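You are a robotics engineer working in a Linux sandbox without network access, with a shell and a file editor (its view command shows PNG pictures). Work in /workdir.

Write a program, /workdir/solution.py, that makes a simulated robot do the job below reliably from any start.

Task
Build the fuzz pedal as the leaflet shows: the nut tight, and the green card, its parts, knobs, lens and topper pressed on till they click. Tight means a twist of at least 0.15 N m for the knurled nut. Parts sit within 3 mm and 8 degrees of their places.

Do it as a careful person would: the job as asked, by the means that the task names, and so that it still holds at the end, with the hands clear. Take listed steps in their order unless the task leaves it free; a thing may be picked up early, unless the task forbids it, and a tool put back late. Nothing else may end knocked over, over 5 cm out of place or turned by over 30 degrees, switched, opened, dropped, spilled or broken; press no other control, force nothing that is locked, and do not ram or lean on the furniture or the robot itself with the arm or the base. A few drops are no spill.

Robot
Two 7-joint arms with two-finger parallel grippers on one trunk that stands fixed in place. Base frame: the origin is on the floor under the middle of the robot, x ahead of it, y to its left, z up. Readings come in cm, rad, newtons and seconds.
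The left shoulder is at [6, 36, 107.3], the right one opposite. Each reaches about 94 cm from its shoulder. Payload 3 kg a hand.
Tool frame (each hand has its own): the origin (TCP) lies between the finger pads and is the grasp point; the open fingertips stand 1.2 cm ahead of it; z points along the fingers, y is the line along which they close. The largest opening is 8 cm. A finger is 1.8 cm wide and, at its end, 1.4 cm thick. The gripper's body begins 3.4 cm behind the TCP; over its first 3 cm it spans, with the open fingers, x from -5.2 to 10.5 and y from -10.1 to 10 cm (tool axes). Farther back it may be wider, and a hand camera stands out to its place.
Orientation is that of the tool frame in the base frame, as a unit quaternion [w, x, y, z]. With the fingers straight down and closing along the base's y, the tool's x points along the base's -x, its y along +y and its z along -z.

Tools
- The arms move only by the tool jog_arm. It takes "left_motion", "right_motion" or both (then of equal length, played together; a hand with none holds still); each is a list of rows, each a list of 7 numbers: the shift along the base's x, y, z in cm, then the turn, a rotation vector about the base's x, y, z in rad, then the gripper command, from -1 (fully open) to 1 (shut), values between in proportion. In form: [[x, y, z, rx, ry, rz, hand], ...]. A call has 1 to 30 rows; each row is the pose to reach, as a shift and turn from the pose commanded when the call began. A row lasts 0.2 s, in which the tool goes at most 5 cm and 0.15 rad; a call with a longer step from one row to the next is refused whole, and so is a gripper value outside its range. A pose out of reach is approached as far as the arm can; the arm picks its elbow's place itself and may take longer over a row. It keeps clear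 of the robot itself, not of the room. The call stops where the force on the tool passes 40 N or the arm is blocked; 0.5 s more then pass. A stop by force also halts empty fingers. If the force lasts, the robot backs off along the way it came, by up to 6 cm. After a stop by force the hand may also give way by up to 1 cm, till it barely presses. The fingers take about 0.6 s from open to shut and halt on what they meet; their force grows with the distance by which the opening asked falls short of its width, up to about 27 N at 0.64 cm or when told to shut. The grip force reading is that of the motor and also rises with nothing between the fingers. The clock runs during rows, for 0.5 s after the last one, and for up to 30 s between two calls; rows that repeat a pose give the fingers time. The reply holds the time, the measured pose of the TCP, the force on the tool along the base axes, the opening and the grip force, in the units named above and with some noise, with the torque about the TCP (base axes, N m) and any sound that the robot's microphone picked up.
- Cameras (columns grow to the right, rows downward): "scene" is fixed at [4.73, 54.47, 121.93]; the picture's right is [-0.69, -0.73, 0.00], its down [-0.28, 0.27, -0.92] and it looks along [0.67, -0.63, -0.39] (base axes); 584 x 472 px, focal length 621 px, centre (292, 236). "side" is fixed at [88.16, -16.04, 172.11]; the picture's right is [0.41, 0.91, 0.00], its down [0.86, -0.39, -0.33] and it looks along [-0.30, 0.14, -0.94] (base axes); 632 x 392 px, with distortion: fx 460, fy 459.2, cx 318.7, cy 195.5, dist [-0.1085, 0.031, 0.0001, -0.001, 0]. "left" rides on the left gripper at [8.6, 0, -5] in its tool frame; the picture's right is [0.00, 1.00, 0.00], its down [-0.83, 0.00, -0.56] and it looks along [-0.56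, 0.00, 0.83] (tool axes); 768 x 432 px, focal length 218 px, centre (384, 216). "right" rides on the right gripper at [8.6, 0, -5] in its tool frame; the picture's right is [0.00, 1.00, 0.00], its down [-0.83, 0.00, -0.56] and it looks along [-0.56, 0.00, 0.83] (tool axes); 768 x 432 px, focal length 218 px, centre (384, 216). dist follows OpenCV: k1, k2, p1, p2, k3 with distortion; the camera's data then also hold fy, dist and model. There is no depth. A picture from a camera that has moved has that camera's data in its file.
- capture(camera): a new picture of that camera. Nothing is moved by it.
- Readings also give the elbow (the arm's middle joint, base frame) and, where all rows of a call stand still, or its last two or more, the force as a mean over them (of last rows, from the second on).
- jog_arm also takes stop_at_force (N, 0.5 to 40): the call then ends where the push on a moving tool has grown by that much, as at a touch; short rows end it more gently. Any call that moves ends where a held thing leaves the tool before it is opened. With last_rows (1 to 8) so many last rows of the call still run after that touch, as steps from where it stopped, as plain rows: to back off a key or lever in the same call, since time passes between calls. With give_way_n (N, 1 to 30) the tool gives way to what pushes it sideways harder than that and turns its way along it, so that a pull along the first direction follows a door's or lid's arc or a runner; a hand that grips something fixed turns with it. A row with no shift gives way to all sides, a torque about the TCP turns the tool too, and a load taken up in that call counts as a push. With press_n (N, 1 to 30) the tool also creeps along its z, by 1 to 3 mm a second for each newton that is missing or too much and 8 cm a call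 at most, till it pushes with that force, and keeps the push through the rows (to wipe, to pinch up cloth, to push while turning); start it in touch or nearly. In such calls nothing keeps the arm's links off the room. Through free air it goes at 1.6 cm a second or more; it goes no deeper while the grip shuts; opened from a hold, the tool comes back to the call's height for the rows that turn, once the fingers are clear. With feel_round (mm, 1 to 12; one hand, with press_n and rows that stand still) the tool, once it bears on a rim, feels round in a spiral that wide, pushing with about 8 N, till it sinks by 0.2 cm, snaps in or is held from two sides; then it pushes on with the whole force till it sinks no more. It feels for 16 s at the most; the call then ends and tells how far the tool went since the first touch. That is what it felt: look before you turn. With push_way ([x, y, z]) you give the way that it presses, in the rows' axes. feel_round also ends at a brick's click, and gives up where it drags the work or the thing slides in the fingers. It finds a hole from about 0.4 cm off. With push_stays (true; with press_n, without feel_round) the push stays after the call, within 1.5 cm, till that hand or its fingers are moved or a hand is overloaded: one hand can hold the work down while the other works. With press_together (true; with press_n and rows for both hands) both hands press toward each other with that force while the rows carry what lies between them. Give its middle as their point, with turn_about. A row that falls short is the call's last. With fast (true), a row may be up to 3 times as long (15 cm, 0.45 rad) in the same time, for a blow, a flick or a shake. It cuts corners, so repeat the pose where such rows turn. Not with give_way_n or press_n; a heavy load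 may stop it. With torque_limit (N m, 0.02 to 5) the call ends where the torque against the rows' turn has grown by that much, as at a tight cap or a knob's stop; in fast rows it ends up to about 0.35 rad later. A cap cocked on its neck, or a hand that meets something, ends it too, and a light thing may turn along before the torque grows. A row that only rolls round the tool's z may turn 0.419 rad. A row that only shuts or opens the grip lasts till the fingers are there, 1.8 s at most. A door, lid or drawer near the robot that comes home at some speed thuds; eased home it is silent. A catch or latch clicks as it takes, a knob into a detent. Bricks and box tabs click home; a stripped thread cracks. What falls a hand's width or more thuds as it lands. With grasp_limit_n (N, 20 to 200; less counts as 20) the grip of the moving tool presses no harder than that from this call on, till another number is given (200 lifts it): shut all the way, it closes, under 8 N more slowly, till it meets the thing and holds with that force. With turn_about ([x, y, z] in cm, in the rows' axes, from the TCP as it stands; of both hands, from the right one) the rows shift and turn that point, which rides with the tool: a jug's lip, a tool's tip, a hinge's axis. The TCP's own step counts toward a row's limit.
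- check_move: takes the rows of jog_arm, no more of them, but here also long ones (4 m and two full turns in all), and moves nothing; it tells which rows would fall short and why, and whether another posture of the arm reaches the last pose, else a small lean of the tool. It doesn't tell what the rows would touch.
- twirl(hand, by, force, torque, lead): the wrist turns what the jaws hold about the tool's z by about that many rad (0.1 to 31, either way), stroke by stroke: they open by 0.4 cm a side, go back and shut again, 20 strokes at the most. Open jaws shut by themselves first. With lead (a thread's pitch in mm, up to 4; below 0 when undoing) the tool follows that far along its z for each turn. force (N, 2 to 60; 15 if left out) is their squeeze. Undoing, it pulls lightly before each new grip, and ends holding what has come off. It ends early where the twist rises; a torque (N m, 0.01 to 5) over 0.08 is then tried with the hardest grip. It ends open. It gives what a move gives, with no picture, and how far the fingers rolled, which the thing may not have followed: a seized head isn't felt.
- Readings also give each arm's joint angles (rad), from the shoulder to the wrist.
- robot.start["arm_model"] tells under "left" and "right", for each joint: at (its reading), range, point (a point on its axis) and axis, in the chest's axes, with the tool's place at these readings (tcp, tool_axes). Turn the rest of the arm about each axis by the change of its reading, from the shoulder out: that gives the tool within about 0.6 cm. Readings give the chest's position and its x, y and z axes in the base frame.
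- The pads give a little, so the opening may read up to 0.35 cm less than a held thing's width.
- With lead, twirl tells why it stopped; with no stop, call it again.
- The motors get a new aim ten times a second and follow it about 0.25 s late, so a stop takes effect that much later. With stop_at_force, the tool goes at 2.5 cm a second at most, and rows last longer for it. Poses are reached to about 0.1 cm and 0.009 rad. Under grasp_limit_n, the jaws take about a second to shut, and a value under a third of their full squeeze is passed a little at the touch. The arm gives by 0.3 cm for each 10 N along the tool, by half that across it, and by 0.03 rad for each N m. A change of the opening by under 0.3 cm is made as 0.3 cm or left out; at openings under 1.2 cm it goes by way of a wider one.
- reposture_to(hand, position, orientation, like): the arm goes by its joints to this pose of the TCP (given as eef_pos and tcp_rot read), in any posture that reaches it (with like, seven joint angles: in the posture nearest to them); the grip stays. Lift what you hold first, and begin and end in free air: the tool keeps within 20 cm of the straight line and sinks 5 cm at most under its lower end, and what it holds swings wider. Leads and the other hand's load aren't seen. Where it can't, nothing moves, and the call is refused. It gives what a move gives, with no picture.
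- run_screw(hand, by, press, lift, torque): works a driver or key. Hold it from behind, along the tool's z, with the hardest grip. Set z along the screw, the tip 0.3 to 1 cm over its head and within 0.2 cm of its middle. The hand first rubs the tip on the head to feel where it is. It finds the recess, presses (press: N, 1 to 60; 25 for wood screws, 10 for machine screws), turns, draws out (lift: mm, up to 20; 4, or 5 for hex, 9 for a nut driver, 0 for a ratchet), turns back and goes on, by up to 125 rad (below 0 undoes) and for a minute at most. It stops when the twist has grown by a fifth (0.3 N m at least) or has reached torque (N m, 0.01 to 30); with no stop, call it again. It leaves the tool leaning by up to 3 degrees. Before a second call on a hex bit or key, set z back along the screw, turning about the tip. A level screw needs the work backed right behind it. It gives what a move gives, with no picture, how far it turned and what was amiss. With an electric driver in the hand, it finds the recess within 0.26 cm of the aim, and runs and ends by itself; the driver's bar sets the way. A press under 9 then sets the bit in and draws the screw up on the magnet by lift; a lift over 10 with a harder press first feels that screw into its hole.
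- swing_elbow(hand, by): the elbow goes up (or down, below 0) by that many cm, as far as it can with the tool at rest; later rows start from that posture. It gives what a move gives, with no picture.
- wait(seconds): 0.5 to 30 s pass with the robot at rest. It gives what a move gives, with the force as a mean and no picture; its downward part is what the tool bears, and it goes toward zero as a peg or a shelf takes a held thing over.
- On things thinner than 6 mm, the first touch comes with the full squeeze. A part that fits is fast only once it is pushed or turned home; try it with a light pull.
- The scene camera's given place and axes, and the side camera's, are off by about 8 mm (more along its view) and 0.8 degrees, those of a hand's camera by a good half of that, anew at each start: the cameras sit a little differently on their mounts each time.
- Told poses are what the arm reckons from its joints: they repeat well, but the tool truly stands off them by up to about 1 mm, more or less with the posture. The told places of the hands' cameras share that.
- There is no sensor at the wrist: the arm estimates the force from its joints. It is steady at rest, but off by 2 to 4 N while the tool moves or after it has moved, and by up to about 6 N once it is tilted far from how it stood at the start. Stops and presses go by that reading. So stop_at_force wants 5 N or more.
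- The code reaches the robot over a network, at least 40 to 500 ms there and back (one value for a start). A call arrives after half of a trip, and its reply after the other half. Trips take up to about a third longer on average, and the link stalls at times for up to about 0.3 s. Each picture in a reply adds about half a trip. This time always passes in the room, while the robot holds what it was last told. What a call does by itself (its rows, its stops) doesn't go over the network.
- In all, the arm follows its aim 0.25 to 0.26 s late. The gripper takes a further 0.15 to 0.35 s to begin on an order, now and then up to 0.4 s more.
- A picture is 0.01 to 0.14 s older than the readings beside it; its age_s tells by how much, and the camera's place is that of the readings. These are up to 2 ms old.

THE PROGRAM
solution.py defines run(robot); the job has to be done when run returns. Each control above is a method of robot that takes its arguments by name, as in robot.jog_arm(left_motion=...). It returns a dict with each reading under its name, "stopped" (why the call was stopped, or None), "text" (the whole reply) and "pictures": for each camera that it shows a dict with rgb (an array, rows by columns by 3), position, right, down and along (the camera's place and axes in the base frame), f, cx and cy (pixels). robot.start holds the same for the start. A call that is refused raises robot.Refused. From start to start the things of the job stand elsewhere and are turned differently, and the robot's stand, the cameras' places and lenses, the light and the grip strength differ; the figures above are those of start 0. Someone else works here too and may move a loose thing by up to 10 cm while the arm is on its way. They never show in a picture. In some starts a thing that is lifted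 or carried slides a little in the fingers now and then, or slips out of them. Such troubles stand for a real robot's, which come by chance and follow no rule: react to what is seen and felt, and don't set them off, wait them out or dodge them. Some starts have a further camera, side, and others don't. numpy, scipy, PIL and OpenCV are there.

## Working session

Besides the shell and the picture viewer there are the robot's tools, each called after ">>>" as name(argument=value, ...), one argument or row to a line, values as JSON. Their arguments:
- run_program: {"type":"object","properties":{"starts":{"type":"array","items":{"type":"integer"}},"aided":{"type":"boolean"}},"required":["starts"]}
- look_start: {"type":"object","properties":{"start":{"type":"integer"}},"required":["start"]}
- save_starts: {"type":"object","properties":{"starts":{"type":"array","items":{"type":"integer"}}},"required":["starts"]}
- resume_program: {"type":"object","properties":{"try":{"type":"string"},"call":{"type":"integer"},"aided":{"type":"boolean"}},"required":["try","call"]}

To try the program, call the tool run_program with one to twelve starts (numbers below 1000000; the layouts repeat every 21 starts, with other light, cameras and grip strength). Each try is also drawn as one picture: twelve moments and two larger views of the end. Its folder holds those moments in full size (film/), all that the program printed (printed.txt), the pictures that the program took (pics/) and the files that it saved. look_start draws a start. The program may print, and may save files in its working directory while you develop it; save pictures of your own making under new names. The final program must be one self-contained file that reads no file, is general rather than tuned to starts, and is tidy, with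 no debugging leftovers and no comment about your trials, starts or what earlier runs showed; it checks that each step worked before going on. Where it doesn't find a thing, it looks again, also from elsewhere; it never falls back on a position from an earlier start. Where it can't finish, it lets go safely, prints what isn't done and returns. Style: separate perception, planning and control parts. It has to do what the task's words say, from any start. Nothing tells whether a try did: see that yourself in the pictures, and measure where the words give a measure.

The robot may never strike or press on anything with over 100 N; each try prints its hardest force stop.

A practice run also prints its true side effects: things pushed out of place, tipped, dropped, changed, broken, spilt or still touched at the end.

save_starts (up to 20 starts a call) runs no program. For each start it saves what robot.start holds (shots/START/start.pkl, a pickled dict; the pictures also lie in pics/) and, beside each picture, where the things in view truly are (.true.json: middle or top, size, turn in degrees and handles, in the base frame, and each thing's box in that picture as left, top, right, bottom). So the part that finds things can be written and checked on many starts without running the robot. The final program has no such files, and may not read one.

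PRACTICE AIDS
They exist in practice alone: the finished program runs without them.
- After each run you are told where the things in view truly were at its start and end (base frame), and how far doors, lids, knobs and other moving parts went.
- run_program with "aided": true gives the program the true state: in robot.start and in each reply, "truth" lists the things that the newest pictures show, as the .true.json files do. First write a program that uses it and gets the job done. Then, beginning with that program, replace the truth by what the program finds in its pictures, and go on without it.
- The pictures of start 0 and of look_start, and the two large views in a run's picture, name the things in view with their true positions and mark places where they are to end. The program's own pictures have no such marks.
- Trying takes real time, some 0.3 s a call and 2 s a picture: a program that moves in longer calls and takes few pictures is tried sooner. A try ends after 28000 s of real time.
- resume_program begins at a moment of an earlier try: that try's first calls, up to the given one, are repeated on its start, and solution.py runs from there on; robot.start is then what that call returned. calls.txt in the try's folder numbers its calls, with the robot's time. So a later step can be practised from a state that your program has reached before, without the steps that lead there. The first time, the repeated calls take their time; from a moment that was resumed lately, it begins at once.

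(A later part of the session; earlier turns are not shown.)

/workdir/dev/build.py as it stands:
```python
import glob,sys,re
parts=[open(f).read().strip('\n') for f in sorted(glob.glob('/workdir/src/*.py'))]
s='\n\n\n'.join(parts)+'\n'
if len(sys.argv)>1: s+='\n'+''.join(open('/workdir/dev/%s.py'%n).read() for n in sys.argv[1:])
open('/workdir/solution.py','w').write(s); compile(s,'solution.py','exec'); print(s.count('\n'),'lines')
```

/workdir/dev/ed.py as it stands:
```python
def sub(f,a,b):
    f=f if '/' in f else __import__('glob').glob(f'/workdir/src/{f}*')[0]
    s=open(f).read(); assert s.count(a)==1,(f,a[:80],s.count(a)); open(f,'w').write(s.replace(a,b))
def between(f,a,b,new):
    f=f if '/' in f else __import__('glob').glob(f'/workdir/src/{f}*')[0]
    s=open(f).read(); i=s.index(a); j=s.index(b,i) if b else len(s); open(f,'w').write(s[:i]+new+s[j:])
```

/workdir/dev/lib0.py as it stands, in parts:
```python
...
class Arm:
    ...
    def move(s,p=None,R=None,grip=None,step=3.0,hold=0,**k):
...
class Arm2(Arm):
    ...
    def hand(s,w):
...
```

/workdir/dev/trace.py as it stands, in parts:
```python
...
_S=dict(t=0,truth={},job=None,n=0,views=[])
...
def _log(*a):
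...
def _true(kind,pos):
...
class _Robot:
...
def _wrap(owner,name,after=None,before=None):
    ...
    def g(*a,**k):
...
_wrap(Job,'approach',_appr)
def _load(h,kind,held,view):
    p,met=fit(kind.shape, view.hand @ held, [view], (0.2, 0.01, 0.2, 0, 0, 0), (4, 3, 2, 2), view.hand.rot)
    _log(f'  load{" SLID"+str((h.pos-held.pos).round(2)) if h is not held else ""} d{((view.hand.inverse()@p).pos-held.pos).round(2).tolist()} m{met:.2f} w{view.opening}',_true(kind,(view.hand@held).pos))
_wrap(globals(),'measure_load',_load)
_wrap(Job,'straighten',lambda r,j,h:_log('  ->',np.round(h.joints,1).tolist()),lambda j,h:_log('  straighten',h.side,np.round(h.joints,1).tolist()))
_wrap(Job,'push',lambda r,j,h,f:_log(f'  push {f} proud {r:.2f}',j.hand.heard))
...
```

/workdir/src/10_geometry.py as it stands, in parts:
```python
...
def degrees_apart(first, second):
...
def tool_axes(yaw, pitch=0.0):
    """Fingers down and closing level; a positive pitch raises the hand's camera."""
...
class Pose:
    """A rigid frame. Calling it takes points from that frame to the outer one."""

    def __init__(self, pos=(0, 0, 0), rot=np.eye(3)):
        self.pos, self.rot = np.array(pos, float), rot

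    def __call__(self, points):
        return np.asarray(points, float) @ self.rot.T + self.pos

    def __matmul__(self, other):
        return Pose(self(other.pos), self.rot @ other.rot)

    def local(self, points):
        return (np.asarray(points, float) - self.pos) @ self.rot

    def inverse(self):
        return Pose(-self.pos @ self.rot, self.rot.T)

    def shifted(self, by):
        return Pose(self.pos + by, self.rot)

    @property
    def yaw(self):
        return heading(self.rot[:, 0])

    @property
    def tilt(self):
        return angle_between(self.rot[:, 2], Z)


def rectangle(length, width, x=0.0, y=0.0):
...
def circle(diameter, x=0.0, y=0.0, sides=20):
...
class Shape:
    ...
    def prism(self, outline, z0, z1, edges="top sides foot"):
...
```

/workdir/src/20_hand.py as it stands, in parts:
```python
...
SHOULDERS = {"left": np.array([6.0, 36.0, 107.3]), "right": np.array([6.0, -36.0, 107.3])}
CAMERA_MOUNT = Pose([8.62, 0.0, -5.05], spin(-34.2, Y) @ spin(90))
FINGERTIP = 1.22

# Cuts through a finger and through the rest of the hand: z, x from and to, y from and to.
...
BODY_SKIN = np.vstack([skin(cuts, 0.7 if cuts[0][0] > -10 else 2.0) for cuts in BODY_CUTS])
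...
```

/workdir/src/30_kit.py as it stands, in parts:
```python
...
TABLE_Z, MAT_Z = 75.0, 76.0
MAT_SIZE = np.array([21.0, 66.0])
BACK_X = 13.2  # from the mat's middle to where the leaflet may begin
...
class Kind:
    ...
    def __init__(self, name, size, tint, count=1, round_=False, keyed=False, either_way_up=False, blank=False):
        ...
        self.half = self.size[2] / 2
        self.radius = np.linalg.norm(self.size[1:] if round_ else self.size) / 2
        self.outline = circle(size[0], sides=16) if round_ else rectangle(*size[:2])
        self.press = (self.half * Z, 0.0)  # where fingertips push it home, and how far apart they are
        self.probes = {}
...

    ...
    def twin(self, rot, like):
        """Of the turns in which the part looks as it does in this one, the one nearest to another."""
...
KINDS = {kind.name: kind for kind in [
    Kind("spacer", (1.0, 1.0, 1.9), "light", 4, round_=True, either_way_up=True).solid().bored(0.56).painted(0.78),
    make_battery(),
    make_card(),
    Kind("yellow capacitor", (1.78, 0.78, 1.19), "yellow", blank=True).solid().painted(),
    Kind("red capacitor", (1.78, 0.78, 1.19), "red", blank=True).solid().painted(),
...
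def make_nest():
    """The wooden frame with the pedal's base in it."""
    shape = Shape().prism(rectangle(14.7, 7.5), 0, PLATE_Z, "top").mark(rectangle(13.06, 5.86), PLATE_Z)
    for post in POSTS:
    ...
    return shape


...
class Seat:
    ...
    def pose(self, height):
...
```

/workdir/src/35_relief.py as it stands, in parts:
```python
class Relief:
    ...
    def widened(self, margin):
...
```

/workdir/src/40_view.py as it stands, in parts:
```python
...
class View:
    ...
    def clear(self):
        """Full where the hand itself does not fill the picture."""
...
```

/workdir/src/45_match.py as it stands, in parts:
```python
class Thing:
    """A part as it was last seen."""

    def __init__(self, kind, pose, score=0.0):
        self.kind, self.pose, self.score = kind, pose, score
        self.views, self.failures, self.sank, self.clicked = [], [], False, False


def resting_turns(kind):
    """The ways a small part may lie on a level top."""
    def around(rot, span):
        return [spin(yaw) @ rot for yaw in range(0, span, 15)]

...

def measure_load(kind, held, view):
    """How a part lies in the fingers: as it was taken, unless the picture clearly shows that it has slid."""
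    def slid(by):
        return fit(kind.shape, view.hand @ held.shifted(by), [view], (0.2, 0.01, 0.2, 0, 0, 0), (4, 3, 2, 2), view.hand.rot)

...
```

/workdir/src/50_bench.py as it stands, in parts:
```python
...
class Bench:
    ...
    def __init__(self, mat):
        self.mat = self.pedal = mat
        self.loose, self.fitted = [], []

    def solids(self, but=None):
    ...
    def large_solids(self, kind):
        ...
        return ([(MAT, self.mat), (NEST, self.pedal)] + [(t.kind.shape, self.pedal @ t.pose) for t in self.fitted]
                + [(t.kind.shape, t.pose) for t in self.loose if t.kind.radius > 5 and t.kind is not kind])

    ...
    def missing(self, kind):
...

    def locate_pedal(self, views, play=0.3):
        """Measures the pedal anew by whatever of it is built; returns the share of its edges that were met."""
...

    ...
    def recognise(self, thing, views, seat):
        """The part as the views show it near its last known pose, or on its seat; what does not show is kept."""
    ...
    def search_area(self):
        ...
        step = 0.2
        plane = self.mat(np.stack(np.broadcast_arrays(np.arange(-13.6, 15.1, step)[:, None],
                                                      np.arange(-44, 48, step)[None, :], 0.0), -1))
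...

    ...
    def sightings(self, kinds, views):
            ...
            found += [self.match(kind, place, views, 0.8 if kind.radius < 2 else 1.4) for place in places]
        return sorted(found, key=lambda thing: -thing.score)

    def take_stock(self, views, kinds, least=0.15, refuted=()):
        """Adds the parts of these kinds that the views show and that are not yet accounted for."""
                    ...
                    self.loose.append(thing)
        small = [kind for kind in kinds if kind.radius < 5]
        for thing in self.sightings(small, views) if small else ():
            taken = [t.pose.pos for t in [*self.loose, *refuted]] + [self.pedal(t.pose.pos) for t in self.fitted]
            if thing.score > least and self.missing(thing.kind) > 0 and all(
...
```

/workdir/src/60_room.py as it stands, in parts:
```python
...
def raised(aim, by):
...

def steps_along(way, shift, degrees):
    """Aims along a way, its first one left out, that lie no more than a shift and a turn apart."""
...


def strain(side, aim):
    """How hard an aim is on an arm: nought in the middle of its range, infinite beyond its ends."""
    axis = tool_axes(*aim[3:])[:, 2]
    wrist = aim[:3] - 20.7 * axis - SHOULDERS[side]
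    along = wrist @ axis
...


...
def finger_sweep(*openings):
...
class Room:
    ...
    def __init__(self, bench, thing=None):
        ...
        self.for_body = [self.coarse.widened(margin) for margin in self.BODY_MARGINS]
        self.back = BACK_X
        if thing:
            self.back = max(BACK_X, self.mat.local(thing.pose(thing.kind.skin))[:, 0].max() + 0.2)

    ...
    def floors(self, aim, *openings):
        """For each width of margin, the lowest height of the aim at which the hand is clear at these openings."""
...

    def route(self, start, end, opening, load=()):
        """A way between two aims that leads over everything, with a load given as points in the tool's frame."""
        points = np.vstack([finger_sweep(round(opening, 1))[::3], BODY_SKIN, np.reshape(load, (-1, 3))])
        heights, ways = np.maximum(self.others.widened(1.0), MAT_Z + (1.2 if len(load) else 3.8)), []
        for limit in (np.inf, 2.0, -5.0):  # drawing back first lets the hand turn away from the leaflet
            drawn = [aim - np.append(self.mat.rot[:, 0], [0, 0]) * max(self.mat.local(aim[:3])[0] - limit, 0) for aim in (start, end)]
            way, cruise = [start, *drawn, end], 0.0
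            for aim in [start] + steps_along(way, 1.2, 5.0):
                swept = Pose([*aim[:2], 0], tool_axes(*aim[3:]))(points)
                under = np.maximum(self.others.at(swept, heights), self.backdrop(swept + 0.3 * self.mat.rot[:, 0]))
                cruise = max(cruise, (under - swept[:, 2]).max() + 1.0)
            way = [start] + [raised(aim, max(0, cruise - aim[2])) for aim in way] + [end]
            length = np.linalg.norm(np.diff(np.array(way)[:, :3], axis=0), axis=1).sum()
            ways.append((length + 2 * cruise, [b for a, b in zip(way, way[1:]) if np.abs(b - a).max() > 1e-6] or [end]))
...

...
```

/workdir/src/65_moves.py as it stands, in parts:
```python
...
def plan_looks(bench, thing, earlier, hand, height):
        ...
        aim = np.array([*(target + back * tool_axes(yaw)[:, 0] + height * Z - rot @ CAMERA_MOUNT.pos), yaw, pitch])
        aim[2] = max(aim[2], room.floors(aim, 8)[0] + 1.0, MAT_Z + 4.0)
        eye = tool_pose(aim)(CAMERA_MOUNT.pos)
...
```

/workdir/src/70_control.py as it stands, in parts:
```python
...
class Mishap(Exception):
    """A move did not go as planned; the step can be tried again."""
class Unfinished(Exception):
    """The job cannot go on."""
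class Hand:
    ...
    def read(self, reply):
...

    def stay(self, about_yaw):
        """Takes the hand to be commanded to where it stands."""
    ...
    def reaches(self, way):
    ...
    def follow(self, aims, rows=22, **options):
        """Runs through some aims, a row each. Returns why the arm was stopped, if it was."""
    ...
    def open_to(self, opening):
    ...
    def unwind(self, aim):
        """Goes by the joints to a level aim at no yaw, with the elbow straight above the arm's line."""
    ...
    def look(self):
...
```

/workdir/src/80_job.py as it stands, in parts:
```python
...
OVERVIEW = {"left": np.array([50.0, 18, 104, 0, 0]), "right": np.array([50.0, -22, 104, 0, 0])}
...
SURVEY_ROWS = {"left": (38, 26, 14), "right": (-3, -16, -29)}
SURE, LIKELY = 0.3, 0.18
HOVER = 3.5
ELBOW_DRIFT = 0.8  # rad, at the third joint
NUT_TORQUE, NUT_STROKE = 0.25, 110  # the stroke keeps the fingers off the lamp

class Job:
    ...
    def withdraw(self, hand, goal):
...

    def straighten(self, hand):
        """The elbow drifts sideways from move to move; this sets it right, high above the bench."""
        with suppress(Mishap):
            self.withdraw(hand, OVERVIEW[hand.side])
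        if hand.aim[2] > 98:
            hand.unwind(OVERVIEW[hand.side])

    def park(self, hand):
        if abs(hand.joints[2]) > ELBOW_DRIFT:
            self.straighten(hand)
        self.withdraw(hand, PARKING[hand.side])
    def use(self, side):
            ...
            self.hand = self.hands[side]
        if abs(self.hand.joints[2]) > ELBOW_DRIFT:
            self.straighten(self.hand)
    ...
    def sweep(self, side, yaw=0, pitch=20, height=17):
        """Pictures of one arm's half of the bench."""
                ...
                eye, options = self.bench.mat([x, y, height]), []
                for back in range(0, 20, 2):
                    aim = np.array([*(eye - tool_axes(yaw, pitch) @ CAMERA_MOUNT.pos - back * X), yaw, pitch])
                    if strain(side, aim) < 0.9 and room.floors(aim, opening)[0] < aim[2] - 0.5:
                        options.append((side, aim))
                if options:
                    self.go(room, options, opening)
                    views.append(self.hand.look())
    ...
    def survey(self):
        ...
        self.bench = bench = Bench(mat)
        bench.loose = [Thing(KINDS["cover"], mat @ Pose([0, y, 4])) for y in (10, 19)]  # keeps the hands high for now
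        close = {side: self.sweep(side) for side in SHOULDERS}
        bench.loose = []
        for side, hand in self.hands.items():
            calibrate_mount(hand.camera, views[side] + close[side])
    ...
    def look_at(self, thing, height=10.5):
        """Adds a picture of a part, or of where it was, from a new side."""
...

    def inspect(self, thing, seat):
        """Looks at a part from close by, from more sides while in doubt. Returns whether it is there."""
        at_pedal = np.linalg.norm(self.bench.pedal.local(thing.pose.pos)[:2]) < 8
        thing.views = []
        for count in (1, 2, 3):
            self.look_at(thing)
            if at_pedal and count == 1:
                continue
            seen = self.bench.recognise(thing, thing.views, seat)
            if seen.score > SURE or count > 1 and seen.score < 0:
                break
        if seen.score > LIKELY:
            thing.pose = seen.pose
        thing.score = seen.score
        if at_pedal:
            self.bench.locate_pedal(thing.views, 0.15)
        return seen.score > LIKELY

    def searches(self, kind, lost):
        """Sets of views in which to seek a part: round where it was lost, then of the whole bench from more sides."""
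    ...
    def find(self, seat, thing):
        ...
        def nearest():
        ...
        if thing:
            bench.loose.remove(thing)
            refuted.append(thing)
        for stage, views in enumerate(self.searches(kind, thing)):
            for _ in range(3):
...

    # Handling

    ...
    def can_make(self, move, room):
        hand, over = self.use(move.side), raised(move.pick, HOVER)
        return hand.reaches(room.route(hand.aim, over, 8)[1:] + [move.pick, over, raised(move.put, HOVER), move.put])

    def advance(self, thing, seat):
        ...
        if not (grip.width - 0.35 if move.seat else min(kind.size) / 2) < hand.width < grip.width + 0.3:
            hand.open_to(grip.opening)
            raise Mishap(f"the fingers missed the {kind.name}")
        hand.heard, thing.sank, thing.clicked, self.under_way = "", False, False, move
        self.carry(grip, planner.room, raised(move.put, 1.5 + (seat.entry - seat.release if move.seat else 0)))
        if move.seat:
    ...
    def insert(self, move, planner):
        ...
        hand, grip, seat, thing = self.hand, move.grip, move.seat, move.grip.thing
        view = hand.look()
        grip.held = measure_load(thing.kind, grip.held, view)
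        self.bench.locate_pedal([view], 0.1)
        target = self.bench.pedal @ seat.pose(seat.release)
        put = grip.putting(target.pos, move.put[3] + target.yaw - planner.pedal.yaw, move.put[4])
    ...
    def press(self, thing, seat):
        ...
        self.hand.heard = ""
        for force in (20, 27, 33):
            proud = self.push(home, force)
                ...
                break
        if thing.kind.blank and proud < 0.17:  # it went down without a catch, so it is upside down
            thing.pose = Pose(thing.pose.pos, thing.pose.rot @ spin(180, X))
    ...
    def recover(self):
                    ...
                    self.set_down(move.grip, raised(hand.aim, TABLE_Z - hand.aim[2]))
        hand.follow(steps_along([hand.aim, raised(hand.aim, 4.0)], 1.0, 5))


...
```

```bash
cd /workdir; grep -n -E "=====|MAT|FIT|short|Trying|straighten|->" runs/027_start16/trace.txt | head -24 | cut -c1-210; sed -n 1,3p runs/027_start16/calls.txt | cut -c1-300; grep -h "=====" runs/027_start1[4789]/trace.txt | awk '{print $(NF-2),$(NF-1)}' | sort | uniq -c | sort -k2 -n | awk '{printf "%s%s x%s  ",$2,$3,$1}'
```

```text
4:[42] ===== 0 spacer cpu27 r [0.5, 0.8, 0.2, 1.4, 0.1, 1.2, 0.6]
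6:[51]  FIT l c0.5 d0.81 p0.0 w1.00 (9.56,20.28,1.41)y0p0 > (5.60,-2.00,1.70)y15p0  TRUE d[-0.1, 0.0, -0.1] y22 t0
11:[67] ===== 1 spacer cpu29 l [1.0, 0.5, -0.5, 2.1, -0.0, 0.4, 1.1]
13:[74]  FIT l c1.0 d0.79 p0.0 w0.99 (9.94,24.67,1.48)y-15p-10 > (5.52,2.02,1.75)y-15p-10  TRUE d[-0.0, 0.0, -0.1] y-29 t0
19:[91] ===== 2 spacer cpu30 l [1.0, 0.5, -0.6, 2.2, 0.0, 0.4, 1.0]
21:[98]  FIT l c2.2 d0.80 p0.0 w1.00 (12.01,27.22,0.96)y-0p-20 > (-5.75,-2.04,2.25)y15p-20  TRUE d[-0.0, 0.0, -0.1] y-97 t0
25:[107]   straighten left [1.7, 0.6, -0.8, 2.5, 0.6, 0.1, 0.7]
26:[109]   -> [0.3, -0.2, 0.0, 2.4, 0.0, 1.0, 0.4]
28:[116] ===== 3 spacer cpu32 l [-0.3, 0.4, 1.0, 2.5, -0.1, 0.6, -1.9]
29:[116]   straighten left [-0.3, 0.4, 1.0, 2.5, -0.1, 0.6, -1.9]
30:[119]   -> [0.3, -0.2, 0.1, 2.4, 0.0, 1.0, 0.4]
32:[129]  MAT l c2.9 d0.40 p0.0 w1.00 (12.46,31.45,0.60)y4p-27 > (-6.40,-8.95,1.60)y5p-27  TRUE d[-0.0, -0.0, -0.0] y-175 t90
34:[138]    short row 2: joint 5, 6 at its end (1 is at the shoulder); short by 4.4 cm a
35:[139]    short row 2: joint 5, 6 at its end (1 is at the shoulder); short by 0.8 cm a
36:[140]    short row 2: joint 5, 6 at its end (1 is at the shoulder); short by 0.4 cm a
37:[141]    short row 2: joint 5, 6 at its end (1 is at the shoulder); short by 4.3 cm a
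38:[142]    short row 3: joint 5, 6 at its end (1 is at the shoulder); short by 1.1 cm a
39:[143]    short row 3: joint 5, 6 at its end (1 is at the shoulder); short by 0.8 cm a
40:[144]    short row 2: joint 5, 6 at its end (1 is at the shoulder); short by 1.2 cm a
41:[145]    short row 2: joint 5, 6 at its end (1 is at the shoulder); short by 1.2 cm a
42:[146]    short row 2: joint 5, 6 at its end (1 is at the shoulder); short by 1.1 cm a
43:[147]    short row 4: joint 5, 6 at its end (1 is at the shoulder); short by 1.2 cm a
44:[148]    short row 3: joint 5, 6 at its end (1 is at the shoulder); short by 1.4 cm a
45:[149]    short row 2: joint 5, 6 at its end (1 is at the shoulder); short by 1.5 cm a
1 1.6 s jog_arm
2 3.1 s jog_arm
3 3.2 s capture
-0.6,0.7, x1  -0.5,0.5, x1  -0.4,0.5, x1  -0.4,0.8, x1  -0.4,0.9, x1  -0.4,0.7, x2  -0.4,0.6, x3  -0.3,0.4, x1  -0.3,0.5, x1  -0.3,0.6, x1  -0.3,0.8, x2  -0.3,0.9, x2  -0.3,0.7, x3  -0.2,0.9, x1  -0.2,0.5, x2  -0.2,0.6, x2  -0.2,0.7, x2  -0.2,0.8, x2  -0.1,0.6, x2  -0.1,0.5, x4  -0.1,0.7, x4  -0.1,0.8, x4  -0.0,0.6, x1  -0.0,0.8, x1  0.0,0.8, x1  0.0,1.1, x1  0.0,1.3, x1  -0.0,0.9, x2  0.0,0.9, x2  0.0,1.5, x2  0.0,0.7, x3  0.1,0.4, x1  0.1,0.7, x2  0.2,0.5, x1  0.2,0.8, x2  0.2,0.7, x3  0.3,0.7, x1  0.3,0.8, x1  
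```

```bash
cd /workdir; cat > tmp/e1.py <<'EOF'
exec(open('/workdir/dev/ed.py').read())
# --- posture
sub('20','FINGERTIP = 1.22\n','FINGERTIP, WRIST = 1.22, -20.7\n')
sub('60','wrist = aim[:3] - 20.7 * axis - SHOULDERS[side]','wrist = aim[:3] + WRIST * axis - SHOULDERS[side]')
sub('60','''def steps_along(way''','''def forward_lean(aim):
    return max(tool_axes(*aim[3:])[0, 2], 0)


def upright(aim):
    """The aim with the hand level; if it leaned forward, it is drawn back under the wrist."""
    return aim * [1, 1, 1, 1, 0] + [WRIST * forward_lean(aim), 0, 0, 0, 0]


def steps_along(way''')
between('60','    def route(self','            for aim in [start] + steps_along','''    def route(self, start, end, opening, load=()):
        """A way between two aims that leads over everything, with a load given as points in the tool's frame.

        A hand that leans forward is levelled for a long way, on which its wrist could flip over.
        """
        points = np.vstack([finger_sweep(round(opening, 1))[::3], BODY_SKIN, np.reshape(load, (-1, 3))])
        heights, ways = np.maximum(self.others.widened(1.0), MAT_Z + 1.2 if len(load) else self.safe), []
        direct = [start] + steps_along([start, end], 5.0, 20.0)
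        levelling = len(direct) > 2 and max(map(forward_lean, direct)) > 0.2
        for limit in (np.inf, 2.0, -5.0):  # drawing back first lets the hand turn away from the leaflet
            drawn = [aim - np.append(self.mat.rot[:, 0], [0, 0]) * max(self.mat.local(aim[:3])[0] - limit, 0) for aim in (start, end)]
            way, cruise = [start, drawn[0], *(map(upright, drawn) if levelling else ()), drawn[1], end], 0.0
''')
sub('60','''        self.back = BACK_X
''','''        self.safe = MAT_Z + (6.5 if any(bench.missing(kind) for kind in KINDS.values() if kind.large) else 3.8)
        self.back = BACK_X
''')
sub('65','room.floors(aim, 8)[0] + 1.0, MAT_Z + 4.0)','room.floors(aim, 8)[0] + 1.0, room.safe + 0.2 + 2 * (room.safe > MAT_Z + 4))')
sub('65','room.safe + 0.2 + 2 * (room.safe > MAT_Z + 4))','room.safe + FINGERTIP)')
sub('60','MAT_Z + (6.5 if any(bench.missing(kind) for kind in KINDS.values() if kind.large) else 3.8)','MAT_Z + (6.5 if any(bench.missing(kind) for kind in KINDS.values() if kind.large) else 2.8)')
sub('60','MAT_Z + 1.2 if len(load) else self.safe)','MAT_Z + 1.2 if len(load) else self.safe + 1.0)')
sub('30','''        self.outline = circle(size[0]''','''        self.large = self.radius > 5
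        self.outline = circle(size[0]''')
import re
s=open('src/50_bench.py').read()
s=s.replace('kind.radius > 5','kind.large').replace('if kind.radius < 5]','if not kind.large]'); open('src/50_bench.py','w').write(s)
# --- no load measuring
between('45','\n\ndef measure_load',None,'')
sub('80','''        view = hand.look()
        grip.held = measure_load(thing.kind, grip.held, view)
        self.bench.locate_pedal([view], 0.1)
''','''        self.bench.locate_pedal([hand.look()], 0.1)
''')
# --- straightening
sub('70','''    def stay(self, about_yaw):''','''    @property
    def cramped(self):
        """Whether the elbow has drifted far sideways or the wrist has flipped over."""
        return abs(self.joints[2]) > 0.8 or abs(self.joints[4]) > 1.9

    def rise(self, by, pace):
        self.follow(steps_along([self.aim, raised(self.aim, by)], pace, 5))

    def stay(self, about_yaw):''')
sub('80','ELBOW_DRIFT = 0.8  # rad, at the third joint\n','')
between('80','    def straighten(','    def park(','''    def straighten(self, hand):
        """Brings an arm back into an easy posture, high above the bench."""
        if hand.aim[2] < 92:
            hand.rise(92 - hand.aim[2], 3.0)
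        with suppress(Mishap):
            self.withdraw(hand, OVERVIEW[hand.side])
        if hand.aim[2] > 87:
            hand.unwind(OVERVIEW[hand.side])

''')
sub('80','if abs(hand.joints[2]) > ELBOW_DRIFT:','if hand.cramped:')
sub('80','if abs(self.hand.joints[2]) > ELBOW_DRIFT:','if self.hand.cramped:')
sub('80','''        hand.follow(steps_along([hand.aim, raised(hand.aim, 4.0)], 1.0, 5))
''','''        hand.rise(4.0, 1.0)
        self.straighten(hand)
''')
sub('80','''        return hand.reaches(room.route(hand.aim, over, 8)[1:] + [move.pick, over, raised(move.put, HOVER), move.put])
''','''        carrying = room.route(over, raised(move.put, HOVER), move.grip.width)
        return hand.reaches([*room.route(hand.aim, over, 8)[1:], move.pick, *carrying, move.put])
''')
# --- sweeps
between('80','                for back in range(0, 20, 2):','                if options:','''                for back in range(0, 20, 2):
                    aim = np.array([*(eye - tool_axes(yaw, pitch) @ CAMERA_MOUNT.pos - back * X), yaw, pitch])
                    aim[2] = max(aim[2], room.safe + FINGERTIP + 1)
                    if strain(side, aim) < 0.9 and room.floors(aim, opening)[0] < aim[2] - 0.5:
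                        options.append((side, aim))
''')
sub('80','''        bench.loose = [Thing(KINDS["cover"], mat @ Pose([0, y, 4])) for y in (10, 19)]  # keeps the hands high for now
        close = {side: self.sweep(side) for side in SHOULDERS}
        bench.loose = []
''','''        close = {side: self.sweep(side) for side in SHOULDERS}
''')
# --- inspect / find
sub('45','''        self.views, self.failures, self.sank, self.clicked = [], [], False, False
''','''        self.views, self.failures, self.sank, self.clicked = [], [], False, False
        self.least = LIKELY  # the score that it needs to count as seen

    def agrees_with(self, other):
        return (np.linalg.norm(self.pose.pos - other.pose.pos) < 0.3
                and degrees_apart(self.kind.twin(self.pose.rot, other.pose.rot), other.pose.rot) < 12)
''')
sub('45','class Thing:','SURE, LIKELY, FAINT = 0.3, 0.18, 0.05  # how well a model matches the pictures\n\n\nclass Thing:')
sub('80','SURE, LIKELY = 0.3, 0.18\n','')
between('80','    def inspect(','    def searches(','''    def inspect(self, thing, seat):
        """Looks at a part from close by, from more sides till two sightings agree. Returns whether it is there."""
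        at_pedal, seen = self.bench.at_pedal(thing.pose.pos), thing
        thing.views = []
        for count in (1, 2, 3):
            self.look_at(thing)
            if at_pedal and count == 1:
                continue
            before, seen = seen, self.bench.recognise(thing, thing.views, seat)
            if seen.score > SURE and before.score > LIKELY and seen.agrees_with(before) or count > 1 and seen.score < 0:
                break
        if seen.score > thing.least:
            thing.pose = seen.pose
        thing.score = seen.score
        if at_pedal:
            self.bench.locate_pedal(thing.views, 0.15)
        return seen.score > thing.least

''')
between('80','    def searches(','    # Handling','''    def searches(self, lost):
        """Sets of views in which to seek a part: round where it was lost, then of the whole bench from more sides."""
        sides = sorted(SHOULDERS, key=lambda side: side != self.hand.side)
        if lost:
            yield lost.views
            self.look_at(lost, 17)
            yield lost.views
        for yaw, pitch, height in ((0, 20, 17), (50, 15, 13), (-50, 15, 13)):
            for side in sides:
                yield self.sweep(side, yaw, pitch, height)

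    def find(self, seat, thing):
        """A loose part for a seat, freshly seen: the given one if it is still there."""
        kind, bench, rejected = seat.kind, self.bench, []

        def confirmed(candidate):
            if self.inspect(candidate, seat):
                return True
            bench.loose.remove(candidate)
            rejected.append(Thing(kind, candidate.pose, candidate.score))
            return False

        thing = thing if thing in bench.loose else bench.nearest(kind)
        if thing and confirmed(thing):
            return thing
        for stage, views in enumerate(self.searches(thing)):
            for _ in range(3):
                bench.take_stock(views, [kind], 0.15 if thing and stage < 2 else 0.0, rejected)
                other = bench.nearest(kind)
                if not other or thing and stage == 0 and bench.missing(kind):
                    break
                if confirmed(other):
                    return other
        for other in sorted(rejected, key=lambda other: -other.score):  # the fingers will tell whether it is there
            if other.score > FAINT and not bench.at_pedal(other.pose.pos):
                other.least = FAINT
                bench.loose.append(other)
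                if confirmed(other):
                    return other
        raise Unfinished(f"no {kind.name} is to be found")

''')
sub('50','''    def locate_pedal(self''','''    def nearest(self, kind):
        """Of the loose parts of a kind, the one nearest to the pedal; one that was seen clearly goes first."""
        return min((thing for thing in self.loose if thing.kind is kind), default=None,
                   key=lambda thing: np.linalg.norm(thing.pose.pos - self.pedal.pos) - 40 * min(thing.score, SURE))

    def at_pedal(self, point):
        return np.all(np.abs(self.pedal.local(point)[:2]) < NEST_SIZE / 2 + 0.4)

    def locate_pedal(self''')
sub('30','MAT_SIZE = np.array([21.0, 66.0])','MAT_SIZE, NEST_SIZE = np.array([21.0, 66.0]), np.array([14.7, 7.5])')
sub('30','prism(rectangle(14.7, 7.5), 0','prism(rectangle(*NEST_SIZE), 0')
sub('50','self.loose, self.fitted = [], []','self.loose, self.fitted = [], []\n        self.phantoms = []  # faint sightings that the fingers found to be nothing')
sub('50','np.arange(-13.6, 15.1, step)','np.arange(-13.0, 15.1, step)')
sub('50','''        return sorted(found, key=lambda thing: -thing.score)
''','''        for thing in found:  # the pedal's many edges can look like anything
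            thing.score -= 0.12 * self.at_pedal(thing.pose.pos)
        return sorted(found, key=lambda thing: -thing.score)
''')
sub('50','least=0.15, refuted=()','least=0.15, rejected=()')
sub('50','[*self.loose, *refuted]]','[*self.loose, *self.phantoms, *rejected]]')
sub('80','''            hand.open_to(grip.opening)
            raise Mishap(f"the fingers missed''','''            if hand.width < 0.2 and thing.score < SURE:
                self.bench.loose.remove(thing)
                self.bench.phantoms.append(Thing(kind, thing.pose))
            hand.open_to(grip.opening)
            raise Mishap(f"the fingers missed''')
sub('80','''                    bench.loose.remove(thing)
                    bench.fitted''','''                    bench.loose.remove(thing)
                    bench.phantoms.clear()
                    bench.fitted''')
# --- caps
sub('80','for force in (20, 27, 33):','for force in (20, 27) if thing.kind.blank else (20, 27, 33):')
sub('80','if thing.kind.blank and proud < 0.17:  # it went down without a catch, so it is upside down','if thing.kind.blank:  # it does not catch, so it is upside down')
s=open('dev/trace.py').read(); i=s.index('def _load('); j=s.index("_wrap(Job,'straighten'")
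s=s[:i]+"_wrap(Job,'insert',before=lambda j,m,p:_S.update(load=m.grip))\ndef _load(v,h):\n    g=_S.pop('load',None)\n    if g: _log(f'  load w{v.opening}',_true(g.thing.kind,(v.hand@g.held).pos))\n_wrap(Hand,'look',_load)\n"+s[j:]
open('dev/trace.py','w').write(s)
EOF
python3 tmp/e1.py && python3 dev/build.py trace && timeout 550 python3 dev/mock.py 42; tail -5 tmp/mock/trace.txt | cut -c1-200; grep -c Trying tmp/mock/trace.txt
```

```text
2053 lines
The pedal is built.
[723]  see lens (-1.01,-0.03,4.56) yaw2 t0 s0.97 v3 
[726]     jog 20 (-1.00,-0.00,5.26) F [0, 0, 0] w0.0 snap None   
[727]   push 20 proud -1.00 snap
[727] The pedal is built.
[728] END cpu81 t1186 mem291
0
```

```bash
cd /workdir; cat > tmp/e2.py <<'EOF'
exec(open('/workdir/dev/ed.py').read())
sub('80','''        hand.heard, thing.sank, thing.clicked, self.under_way = "", False, False, move
''','''        hand.heard, self.under_way = "", move
        thing.sank, thing.clicked, thing.least = False, False, LIKELY
''')
EOF
python3 tmp/e2.py && python3 dev/build.py trace
```

```text
2054 lines
```

>>> run_program(
  starts=[63,68,69,70,71,73,79,83],
  aided=true,
)

```text
start 63: the program ran to its end; ended at 1686 s after 784 calls; force stops 0; side effects: none; picture: runs/030_start63/film.png
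truly, at the start (base frame, cm): pedal battery middle [72.4, 21.3, 76.9], turned 8.0 degrees; board spacer middle [75.3, 13.0, 75.9], turned -28.0 degrees; board spacer middle [58.9, 27.6, 75.9], turned 53.0 degrees; board spacer middle [75.7, 26.8, 75.5], turned -73.0 degrees; board spacer middle [62.7, 29.9, 75.9], turned -2.0 degrees; pedal cover middle [63.2, 3.1, 77.8], turned 87.0 degrees; switch washer middle [70.0, -28.5, 77.0], turned -90.0 degrees; pedal circuit card middle [64.2, 12.2, 78.8], turned -90.0 degrees; chip middle [72.0, -31.8, 76.4], turned 117.0 degrees; film capacitor middle [67.8, -34.7, 76.4], turned 66.0 degrees; film capacitor middle [53.9, -24.8, 76.4], turned -163.0 degrees; knurled nut middle [56.3, -38.2, 76.4], turned 90.0 degrees; pedal knob middle [73.8, -36.5, 76.7], turned 92.0 degrees; pedal knob middle [64.2, -22.0, 76.7], turned -90.0 degrees; pedal knob middle [52.4, -31.7, 75.9], turned -92.0 degrees; lamp lens middle [61.4, -37.0, 76.5], turned -15.0 degrees
truly, at the end (base frame, cm): pedal battery middle [64.3, -7.0, 77.2], turned -90.0 degrees; board spacer middle [69.9, -9.0, 77.2], turned -31.0 degrees; board spacer middle [69.9, -4.9, 77.2], turned 98.0 degrees; board spacer middle [58.7, -9.0, 77.2], turned -34.0 degrees; board spacer middle [58.7, -5.0, 77.2], turned -4.0 degrees; pedal cover middle [64.3, -7.0, 78.2], turned -90.0 degrees; switch washer middle [60.1, -7.0, 80.1], turned -90.0 degrees; pedal circuit card middle [64.3, -6.9, 80.1], turned -90.0 degrees; chip middle [63.3, -5.4, 78.8], turned -90.0 degrees; film capacitor middle [64.6, -8.6, 79.0], turned 90.0 degrees; film capacitor middle [62.2, -8.6, 79.0], turned 90.0 degrees; knurled nut middle [60.1, -6.9, 80.7], turned 73.0 degrees; pedal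 knob middle [66.3, -6.9, 80.9], turned -91.0 degrees; pedal knob middle [68.9, -8.3, 80.9], turned -89.0 degrees; pedal knob middle [68.9, -5.5, 80.9], turned -88.0 degrees; lamp lens middle [63.3, -6.9, 80.6], turned -14.0 degrees
The pedal is built.

start 68: the program ran to its end; ended at 1822 s after 842 calls; force stops 0; side effects: none; picture: runs/030_start68/film.png
truly, at the start (base frame, cm): pedal battery middle [59.8, 31.5, 76.9], turned 132.0 degrees; board spacer middle [81.7, 20.4, 75.9], turned 123.0 degrees; board spacer middle [59.2, 38.7, 75.9], turned 8.0 degrees; board spacer middle [78.0, 17.8, 76.9], turned 7.0 degrees; board spacer middle [79.7, 38.9, 75.9], turned 42.0 degrees; pedal cover middle [69.2, 13.8, 77.8], turned -90.0 degrees; switch washer middle [75.0, -18.5, 77.0], turned -90.0 degrees; pedal circuit card middle [69.2, 22.2, 78.8], turned -90.0 degrees; chip middle [75.4, -5.5, 77.0], turned -90.0 degrees; film capacitor middle [71.2, -27.9, 76.4], turned 79.0 degrees; film capacitor middle [56.4, -9.1, 75.4], turned -52.0 degrees; knurled nut middle [57.7, -21.0, 75.9], turned -65.0 degrees; pedal knob middle [75.4, -25.2, 76.7], turned 120.0 degrees; pedal knob middle [67.8, -24.1, 76.7], turned 57.0 degrees; pedal knob middle [76.4, -29.1, 76.7], turned 118.0 degrees; lamp lens middle [60.5, -26.9, 76.5], turned 48.0 degrees
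truly, at the end (base frame, cm): pedal battery middle [69.4, 3.0, 77.2], turned -90.0 degrees; board spacer middle [75.0, 5.0, 77.2], turned 123.0 degrees; board spacer middle [75.0, 1.0, 77.2], turned 9.0 degrees; board spacer middle [63.8, 5.0, 77.2], turned 41.0 degrees; pedal cover middle [69.3, 3.0, 78.2], turned -90.0 degrees; switch washer middle [65.1, 3.0, 80.1], turned -75.0 degrees; pedal circuit card middle [69.3, 3.0, 80.1], turned -90.0 degrees; chip middle [68.3, 4.5, 78.8], turned -90.0 degrees; film capacitor middle [69.6, 1.3, 79.0], turned 90.0 degrees; film capacitor middle [67.2, 1.3, 79.0], turned -90.0 degrees; knurled nut middle [65.1, 3.0, 80.7], turned -77.0 degrees; pedal knob middle [73.9, 4.4, 80.9], turned -90.0 degrees; pedal knob middle [73.9, 1.6, 80.9], turned -90.0 degrees; pedal knob middle [71.3, 3.0, 80.9], turned -90.0 degrees; lamp lens middle [68.3, 3.0, 80.6], turned 48.0 degrees; switch topper middle [65.1, 3.0, 82.0], turned -180.0 degrees
The pedal is built.

start 69: the program ran to its end; ended at 1420 s after 676 calls; force stops 0; side effects: none; picture: runs/030_start69/film.png
truly, at the start (base frame, cm): pedal battery middle [53.0, 34.6, 76.9], turned -85.0 degrees; board spacer middle [65.8, 21.3, 75.9], turned -32.0 degrees; board spacer middle [55.3, 39.4, 75.9], turned 24.0 degrees; board spacer middle [66.0, 28.2, 75.9], turned -68.0 degrees; board spacer middle [63.9, 36.9, 75.9], turned 79.0 degrees; pedal cover middle [50.3, 10.8, 77.8], turned -93.0 degrees; switch washer middle [60.0, -18.5, 77.0], turned -90.0 degrees; pedal circuit card middle [54.2, 22.2, 78.8], turned -90.0 degrees; chip middle [64.2, 3.2, 76.4], turned 58.0 degrees; film capacitor middle [65.8, -17.9, 75.6], turned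 0.0 degrees; film capacitor middle [48.4, -5.5, 76.6], turned -90.0 degrees; knurled nut middle [42.9, -23.7, 76.0], turned -176.0 degrees; pedal knob middle [58.9, -25.6, 76.7], turned -83.0 degrees; pedal knob middle [42.7, -16.8, 75.9], turned -109.0 degrees; pedal knob middle [50.1, -28.3, 76.7], turned -43.0 degrees; lamp lens middle [63.8, -21.8, 76.5], turned 75.0 degrees
truly, at the end (base frame, cm): pedal battery middle [54.3, 3.0, 77.2], turned -90.0 degrees; board spacer middle [48.7, 5.0, 77.2], turned 22.0 degrees; board spacer middle [48.7, 1.0, 77.2], turned 79.0 degrees; pedal cover middle [54.2, 3.0, 78.2], turned -90.0 degrees; switch washer middle [50.1, 3.0, 80.1], turned -91.0 degrees; pedal circuit card middle [54.3, 3.0, 80.1], turned -90.0 degrees; chip middle [53.3, 4.5, 78.8], turned -91.0 degrees; film capacitor middle [54.6, 1.3, 79.0], turned -90.0 degrees; film capacitor middle [52.2, 1.3, 79.0], turned 90.0 degrees; knurled nut middle [50.1, 3.0, 80.7], turned 120.0 degrees; pedal knob middle [58.9, 4.4, 80.9], turned -90.0 degrees; pedal knob middle [58.9, 1.6, 80.9], turned -90.0 degrees; pedal knob middle [56.3, 3.0, 80.9], turned -89.0 degrees; lamp lens middle [53.3, 3.0, 80.6], turned 72.0 degrees; switch topper middle [50.1, 3.0, 82.0], turned 42.0 degrees; wad of receipts middle [58.0, -77.0, 75.4], turned -76.0 degrees
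The pedal is built.

start 70: the program ran to its end; ended at 1723 s after 722 calls; force stops 0; side effects: none; picture: runs/030_start70/film.png
truly, at the start (base frame, cm): pedal battery middle [66.4, 22.1, 75.9], turned -163.0 degrees; board spacer middle [62.1, 3.9, 76.9], turned -86.0 degrees; board spacer middle [59.2, 24.1, 75.9], turned -155.0 degrees; board spacer middle [56.4, 12.2, 76.9], turned 128.0 degrees; board spacer middle [44.5, 7.3, 76.9], turned -54.0 degrees; pedal cover middle [54.2, -1.2, 77.8], turned -90.0 degrees; switch washer middle [60.0, -33.5, 77.0], turned -90.0 degrees; pedal circuit card middle [54.2, 7.2, 78.8], turned -90.0 degrees; chip middle [55.2, -36.9, 76.4], turned -127.0 degrees; film capacitor middle [58.4, -43.9, 76.4], turned 119.0 degrees; film capacitor middle [42.5, -23.4, 75.4], turned -155.0 degrees; knurled nut middle [43.2, -39.4, 76.1], turned 1.0 degrees; pedal knob middle [49.0, -37.9, 76.7], turned 90.0 degrees; pedal knob middle [63.0, -38.7, 76.7], turned 119.0 degrees; pedal knob middle [42.6, -33.5, 75.7], turned -69.0 degrees; lamp lens middle [49.2, -44.9, 76.5], turned -10.0 degrees
truly, at the end (base frame, cm): pedal battery middle [54.2, -12.0, 77.2], turned -90.0 degrees; board spacer middle [48.6, -10.0, 77.2], turned -155.0 degrees; board spacer middle [48.6, -13.9, 77.2], turned 141.0 degrees; board spacer middle [59.9, -10.0, 77.2], turned -49.0 degrees; pedal cover middle [54.2, -12.0, 78.2], turned -90.0 degrees; switch washer middle [50.0, -12.0, 80.1], turned -90.0 degrees; pedal circuit card middle [54.3, -12.0, 80.1], turned -90.0 degrees; chip middle [53.3, -10.5, 78.8], turned -90.0 degrees; film capacitor middle [54.6, -13.7, 79.0], turned 90.0 degrees; film capacitor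 middle [52.2, -13.7, 79.0], turned -90.0 degrees; knurled nut middle [50.1, -12.0, 80.7], turned -22.0 degrees; pedal knob middle [58.9, -10.6, 80.9], turned -91.0 degrees; pedal knob middle [56.3, -12.0, 80.9], turned -90.0 degrees; pedal knob middle [58.9, -13.4, 80.9], turned -90.0 degrees; lamp lens middle [53.3, -12.0, 80.6], turned -10.0 degrees; switch topper middle [50.1, -12.0, 82.0], turned 138.0 degrees
The pedal is built.

start 71: the program ran to its end; ended at 1962 s after 870 calls; force stops 0; side effects: none; picture: runs/030_start71/film.png
truly, at the start (base frame, cm): pedal battery middle [70.6, 2.4, 76.6], turned 63.0 degrees; board spacer middle [55.1, 26.9, 75.9], turned -84.0 degrees; board spacer middle [49.8, 12.7, 76.9], turned -2.0 degrees; board spacer middle [59.0, 12.7, 76.9], turned -108.0 degrees; board spacer middle [72.8, 15.6, 75.9], turned 104.0 degrees; pedal cover middle [59.2, -1.2, 77.8], turned -90.0 degrees; switch washer middle [65.0, -33.5, 77.0], turned -90.0 degrees; pedal circuit card middle [59.2, 7.2, 78.8], turned -90.0 degrees; chip middle [54.1, -40.8, 76.4], turned -111.0 degrees; film capacitor middle [47.0, -20.5, 75.4], turned -11.0 degrees; film capacitor middle [46.4, -14.0, 75.4], turned -35.0 degrees; knurled nut middle [47.7, -31.4, 75.9], turned 130.0 degrees; pedal knob middle [55.8, -37.4, 76.7], turned -94.0 degrees; pedal knob middle [47.5, -26.2, 76.1], turned -138.0 degrees; pedal knob middle [53.4, -27.0, 76.7], turned -90.0 degrees; lamp lens middle [69.0, -36.3, 76.5], turned -72.0 degrees
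truly, at the end (base frame, cm): pedal battery middle [59.3, -12.0, 77.2], turned -90.0 degrees; board spacer middle [53.7, -10.0, 77.2], turned -86.0 degrees; board spacer middle [64.9, -10.1, 77.2], turned -19.0 degrees; board spacer middle [64.9, -14.1, 77.2], turned -106.0 degrees; board spacer middle [53.7, -14.0, 77.2], turned 106.0 degrees; pedal cover middle [59.2, -12.0, 78.2], turned -90.0 degrees; switch washer middle [55.1, -12.0, 80.1], turned -90.0 degrees; pedal circuit card middle [59.3, -12.1, 80.1], turned -90.0 degrees; chip middle [58.3, -10.6, 78.8], turned -91.0 degrees; film capacitor middle [59.6, -13.8, 79.0], turned 90.0 degrees; film capacitor middle [57.2, -13.7, 79.0], turned 90.0 degrees; knurled nut middle [55.1, -12.0, 80.7], turned 150.0 degrees; pedal knob middle [61.3, -12.1, 80.9], turned -91.0 degrees; pedal knob middle [63.9, -10.7, 80.9], turned -89.0 degrees; pedal knob middle [63.9, -13.5, 80.9], turned -91.0 degrees; lamp lens middle [58.3, -12.1, 80.6], turned -73.0 degrees
The pedal is built.

start 73: the program ran to its end; ended at 1658 s after 793 calls; force stops 0; side effects: none; picture: runs/030_start73/film.png
truly, at the start (base frame, cm): pedal battery middle [68.9, 32.8, 75.9], turned 14.0 degrees; board spacer middle [79.0, 29.1, 75.9], turned -77.0 degrees; board spacer middle [64.3, 29.6, 75.9], turned -163.0 degrees; board spacer middle [72.0, 16.9, 76.9], turned 57.0 degrees; board spacer middle [84.6, 17.2, 76.9], turned 83.0 degrees; pedal cover middle [74.2, 3.8, 77.8], turned -90.0 degrees; switch washer middle [80.0, -28.5, 77.0], turned -90.0 degrees; pedal circuit card middle [74.2, 12.2, 78.8], turned -90.0 degrees; chip middle [84.6, -24.0, 76.4], turned -9.0 degrees; film capacitor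 middle [76.2, -36.4, 76.4], turned 99.0 degrees; film capacitor middle [63.0, -14.9, 75.7], turned 178.0 degrees; knurled nut middle [82.7, -37.7, 76.4], turned -23.0 degrees; pedal knob middle [61.4, -7.7, 75.9], turned -93.0 degrees; pedal knob middle [70.2, -32.0, 76.7], turned 53.0 degrees; pedal knob middle [61.7, -34.2, 75.9], turned -105.0 degrees; lamp lens middle [62.5, -24.7, 75.5], turned 86.0 degrees
truly, at the end (base frame, cm): pedal battery middle [74.3, -7.0, 77.2], turned -90.0 degrees; pedal cover middle [74.3, -7.0, 78.2], turned -90.0 degrees; switch washer middle [70.1, -7.0, 80.1], turned -90.0 degrees; pedal circuit card middle [74.3, -6.9, 80.1], turned -90.0 degrees; film capacitor middle [74.6, -8.6, 79.0], turned 90.0 degrees; film capacitor middle [72.2, -8.6, 79.0], turned 90.0 degrees; knurled nut middle [70.1, -6.9, 80.7], turned -41.0 degrees; pedal knob middle [78.9, -8.3, 80.9], turned -90.0 degrees; pedal knob middle [78.9, -5.5, 80.9], turned -90.0 degrees; pedal knob middle [76.3, -6.9, 80.9], turned -91.0 degrees; lamp lens middle [73.3, -6.9, 80.6], turned 86.0 degrees; switch topper middle [70.1, -6.9, 82.0], turned 17.0 degrees
The pedal is built.

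start 79: the program ran to its end; ended at 1586 s after 706 calls; force stops 0; side effects: none; picture: runs/030_start79/film.png
truly, at the start (base frame, cm): pedal battery middle [51.3, 44.9, 75.9], turned 172.0 degrees; board spacer middle [59.3, 32.6, 76.9], turned -119.0 degrees; board spacer middle [61.4, 35.2, 75.9], turned 173.0 degrees; board spacer middle [58.7, 28.3, 76.9], turned -68.0 degrees; board spacer middle [62.0, 39.4, 75.5], turned 95.0 degrees; pedal cover middle [43.0, 18.8, 77.8], turned -94.0 degrees; switch washer middle [55.0, -13.5, 77.0], turned -90.0 degrees; pedal circuit card middle [49.2, 27.2, 78.8], turned -90.0 degrees; chip middle [58.8, 8.6, 76.4], turned -107.0 degrees; film capacitor middle [49.4, -0.5, 76.6], turned -90.0 degrees; film capacitor middle [37.8, 6.5, 75.4], turned -176.0 degrees; knurled nut middle [52.6, -18.1, 76.4], turned 71.0 degrees; pedal knob middle [42.7, -21.9, 76.7], turned 15.0 degrees; pedal knob middle [50.1, -24.4, 76.7], turned -100.0 degrees; pedal knob middle [36.5, -10.3, 75.9], turned 92.0 degrees; lamp lens middle [38.0, -16.7, 75.5], turned -94.0 degrees
truly, at the end (base frame, cm): pedal battery middle [49.3, 8.1, 77.2], turned -90.0 degrees; board spacer middle [54.8, 10.1, 77.2], turned -120.0 degrees; board spacer middle [43.7, 10.0, 77.2], turned -2.0 degrees; pedal cover middle [49.3, 8.1, 78.2], turned -90.0 degrees; switch washer middle [45.1, 7.9, 80.1], turned -89.0 degrees; pedal circuit card middle [49.3, 8.0, 80.1], turned -90.0 degrees; film capacitor middle [49.6, 6.3, 79.0], turned -90.0 degrees; film capacitor middle [47.2, 6.3, 79.0], turned -90.0 degrees; knurled nut middle [45.1, 8.0, 80.7], turned 58.0 degrees; pedal knob middle [53.9, 9.4, 80.9], turned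 -89.0 degrees; pedal knob middle [51.3, 8.0, 80.9], turned -90.0 degrees; pedal knob middle [53.9, 6.6, 80.9], turned -91.0 degrees; lamp lens middle [48.3, 8.0, 80.6], turned -94.0 degrees; switch topper middle [45.1, 8.0, 82.0], turned -153.0 degrees; wad of receipts middle [53.0, -72.0, 75.4], turned -76.0 degrees; tax form middle [43.5, -77.0, 75.6], its own corners [[27.1, -71.0, 73.5], [33.6, -91.6, 75.1], [60.1, -83.0, 75.8], [53.4, -62.4, 75.8]], 100% lying open
The pedal is built.

start 83: the program ran to its end; ended at 1488 s after 674 calls; force stops 0; side effects: none; picture: runs/030_start83/film.png
truly, at the start (base frame, cm): pedal battery middle [58.9, 16.5, 76.9], turned -81.0 degrees; board spacer middle [64.7, 23.1, 76.9], turned 0.0 degrees; board spacer middle [82.5, 10.2, 75.9], turned -90.0 degrees; board spacer middle [77.1, 11.0, 76.9], turned 5.0 degrees; board spacer middle [65.3, 27.7, 75.9], turned -150.0 degrees; pedal cover middle [69.2, 3.8, 77.8], turned -90.0 degrees; switch washer middle [75.0, -28.5, 77.0], turned -90.0 degrees; pedal circuit card middle [69.2, 12.2, 78.8], turned -90.0 degrees; chip middle [58.1, -18.7, 76.0], turned 151.0 degrees; film capacitor middle [59.6, -7.1, 76.4], turned 55.0 degrees; film capacitor middle [63.4, -15.5, 76.6], turned -90.0 degrees; knurled nut middle [59.1, -33.9, 76.4], turned 104.0 degrees; pedal knob middle [75.2, -33.8, 76.7], turned -177.0 degrees; pedal knob middle [61.8, -38.8, 76.7], turned 180.0 degrees; pedal knob middle [79.5, -35.9, 76.7], turned -53.0 degrees; lamp lens middle [76.1, -37.3, 76.5], turned 0.0 degrees
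truly, at the end (base frame, cm): pedal battery middle [69.3, -7.0, 77.2], turned -90.0 degrees; board spacer middle [63.7, -9.0, 77.2], turned -5.0 degrees; board spacer middle [74.9, -9.0, 77.2], turned -23.0 degrees; pedal cover middle [69.2, -7.0, 78.2], turned -90.0 degrees; switch washer middle [65.1, -6.9, 80.1], turned -104.0 degrees; pedal circuit card middle [69.3, -7.0, 80.1], turned -90.0 degrees; chip middle [68.3, -5.5, 78.8], turned -90.0 degrees; film capacitor middle [69.6, -8.7, 79.0], turned -90.0 degrees; film capacitor middle [67.2, -8.7, 79.0], turned -90.0 degrees; knurled nut middle [65.1, -7.0, 80.7], turned 92.0 degrees; pedal knob middle [73.9, -8.4, 80.9], turned -89.0 degrees; pedal knob middle [71.3, -7.0, 80.9], turned -90.0 degrees; pedal knob middle [73.9, -5.6, 80.9], turned -91.0 degrees; lamp lens middle [68.3, -7.0, 80.6], turned 0.0 degrees; switch topper middle [65.1, -7.0, 82.0], turned -17.0 degrees
The pedal is built.
```

```bash
cd /workdir; python3 dev/sum.py 030; mkdir -p keep; cp -r src keep/src_030
```

```text
start63 OK cpu106 t1686 mem301 n784 | 6red@241[mmFmmF]: | 13knob@621[mFF]:held thing left tool; NOT; feel | 15topper@723[F]:NOT
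start68 OK cpu89 t1822 mem302 n842 | 6red@222[mFmmF]:feel | 7yellow@337[mmFmmmF]: | 9cover@533[F]:feel | 15topper@780[F]:feel
start69 OK cpu93 t1420 mem300 n676 | 7yellow@242[mF]:feel | 8chip@297[mF]:NOT | 12knob@498[mF]:feel
start70 OK cpu101 t1723 mem302 n722 | 1spacer@74[FF]:fingers missed spacer.; NOT | 7yellow@324[mmmF]: | 9cover@434[F]:feel
start71 OK cpu108 t1962 mem301 n870 | survey[]:missing [] low ['red capacitor (-12.20,-8.46,-0.60) s0.23'] | 6red@234[mmFmmF]: | 7yellow@374[mmFmmmF]:feel | 8chip@522[F]:NOT
start73 OK cpu146 t1658 mem299 n793 | 1spacer@74[FF]:SLIDE[0.3, -0.1, 0.1]@91; feel | 2spacer@132[F]:NOT | 13knob@598[FF]:held thing left tool; NOT | 15topper@708[FF]:held thing left tool; NOT
start79 OK cpu95 t1586 mem303 n706 | 15topper@627[F]:feel | 16lens@670[F]:feel
start83 OK cpu95 t1488 mem297 n674 | 
```

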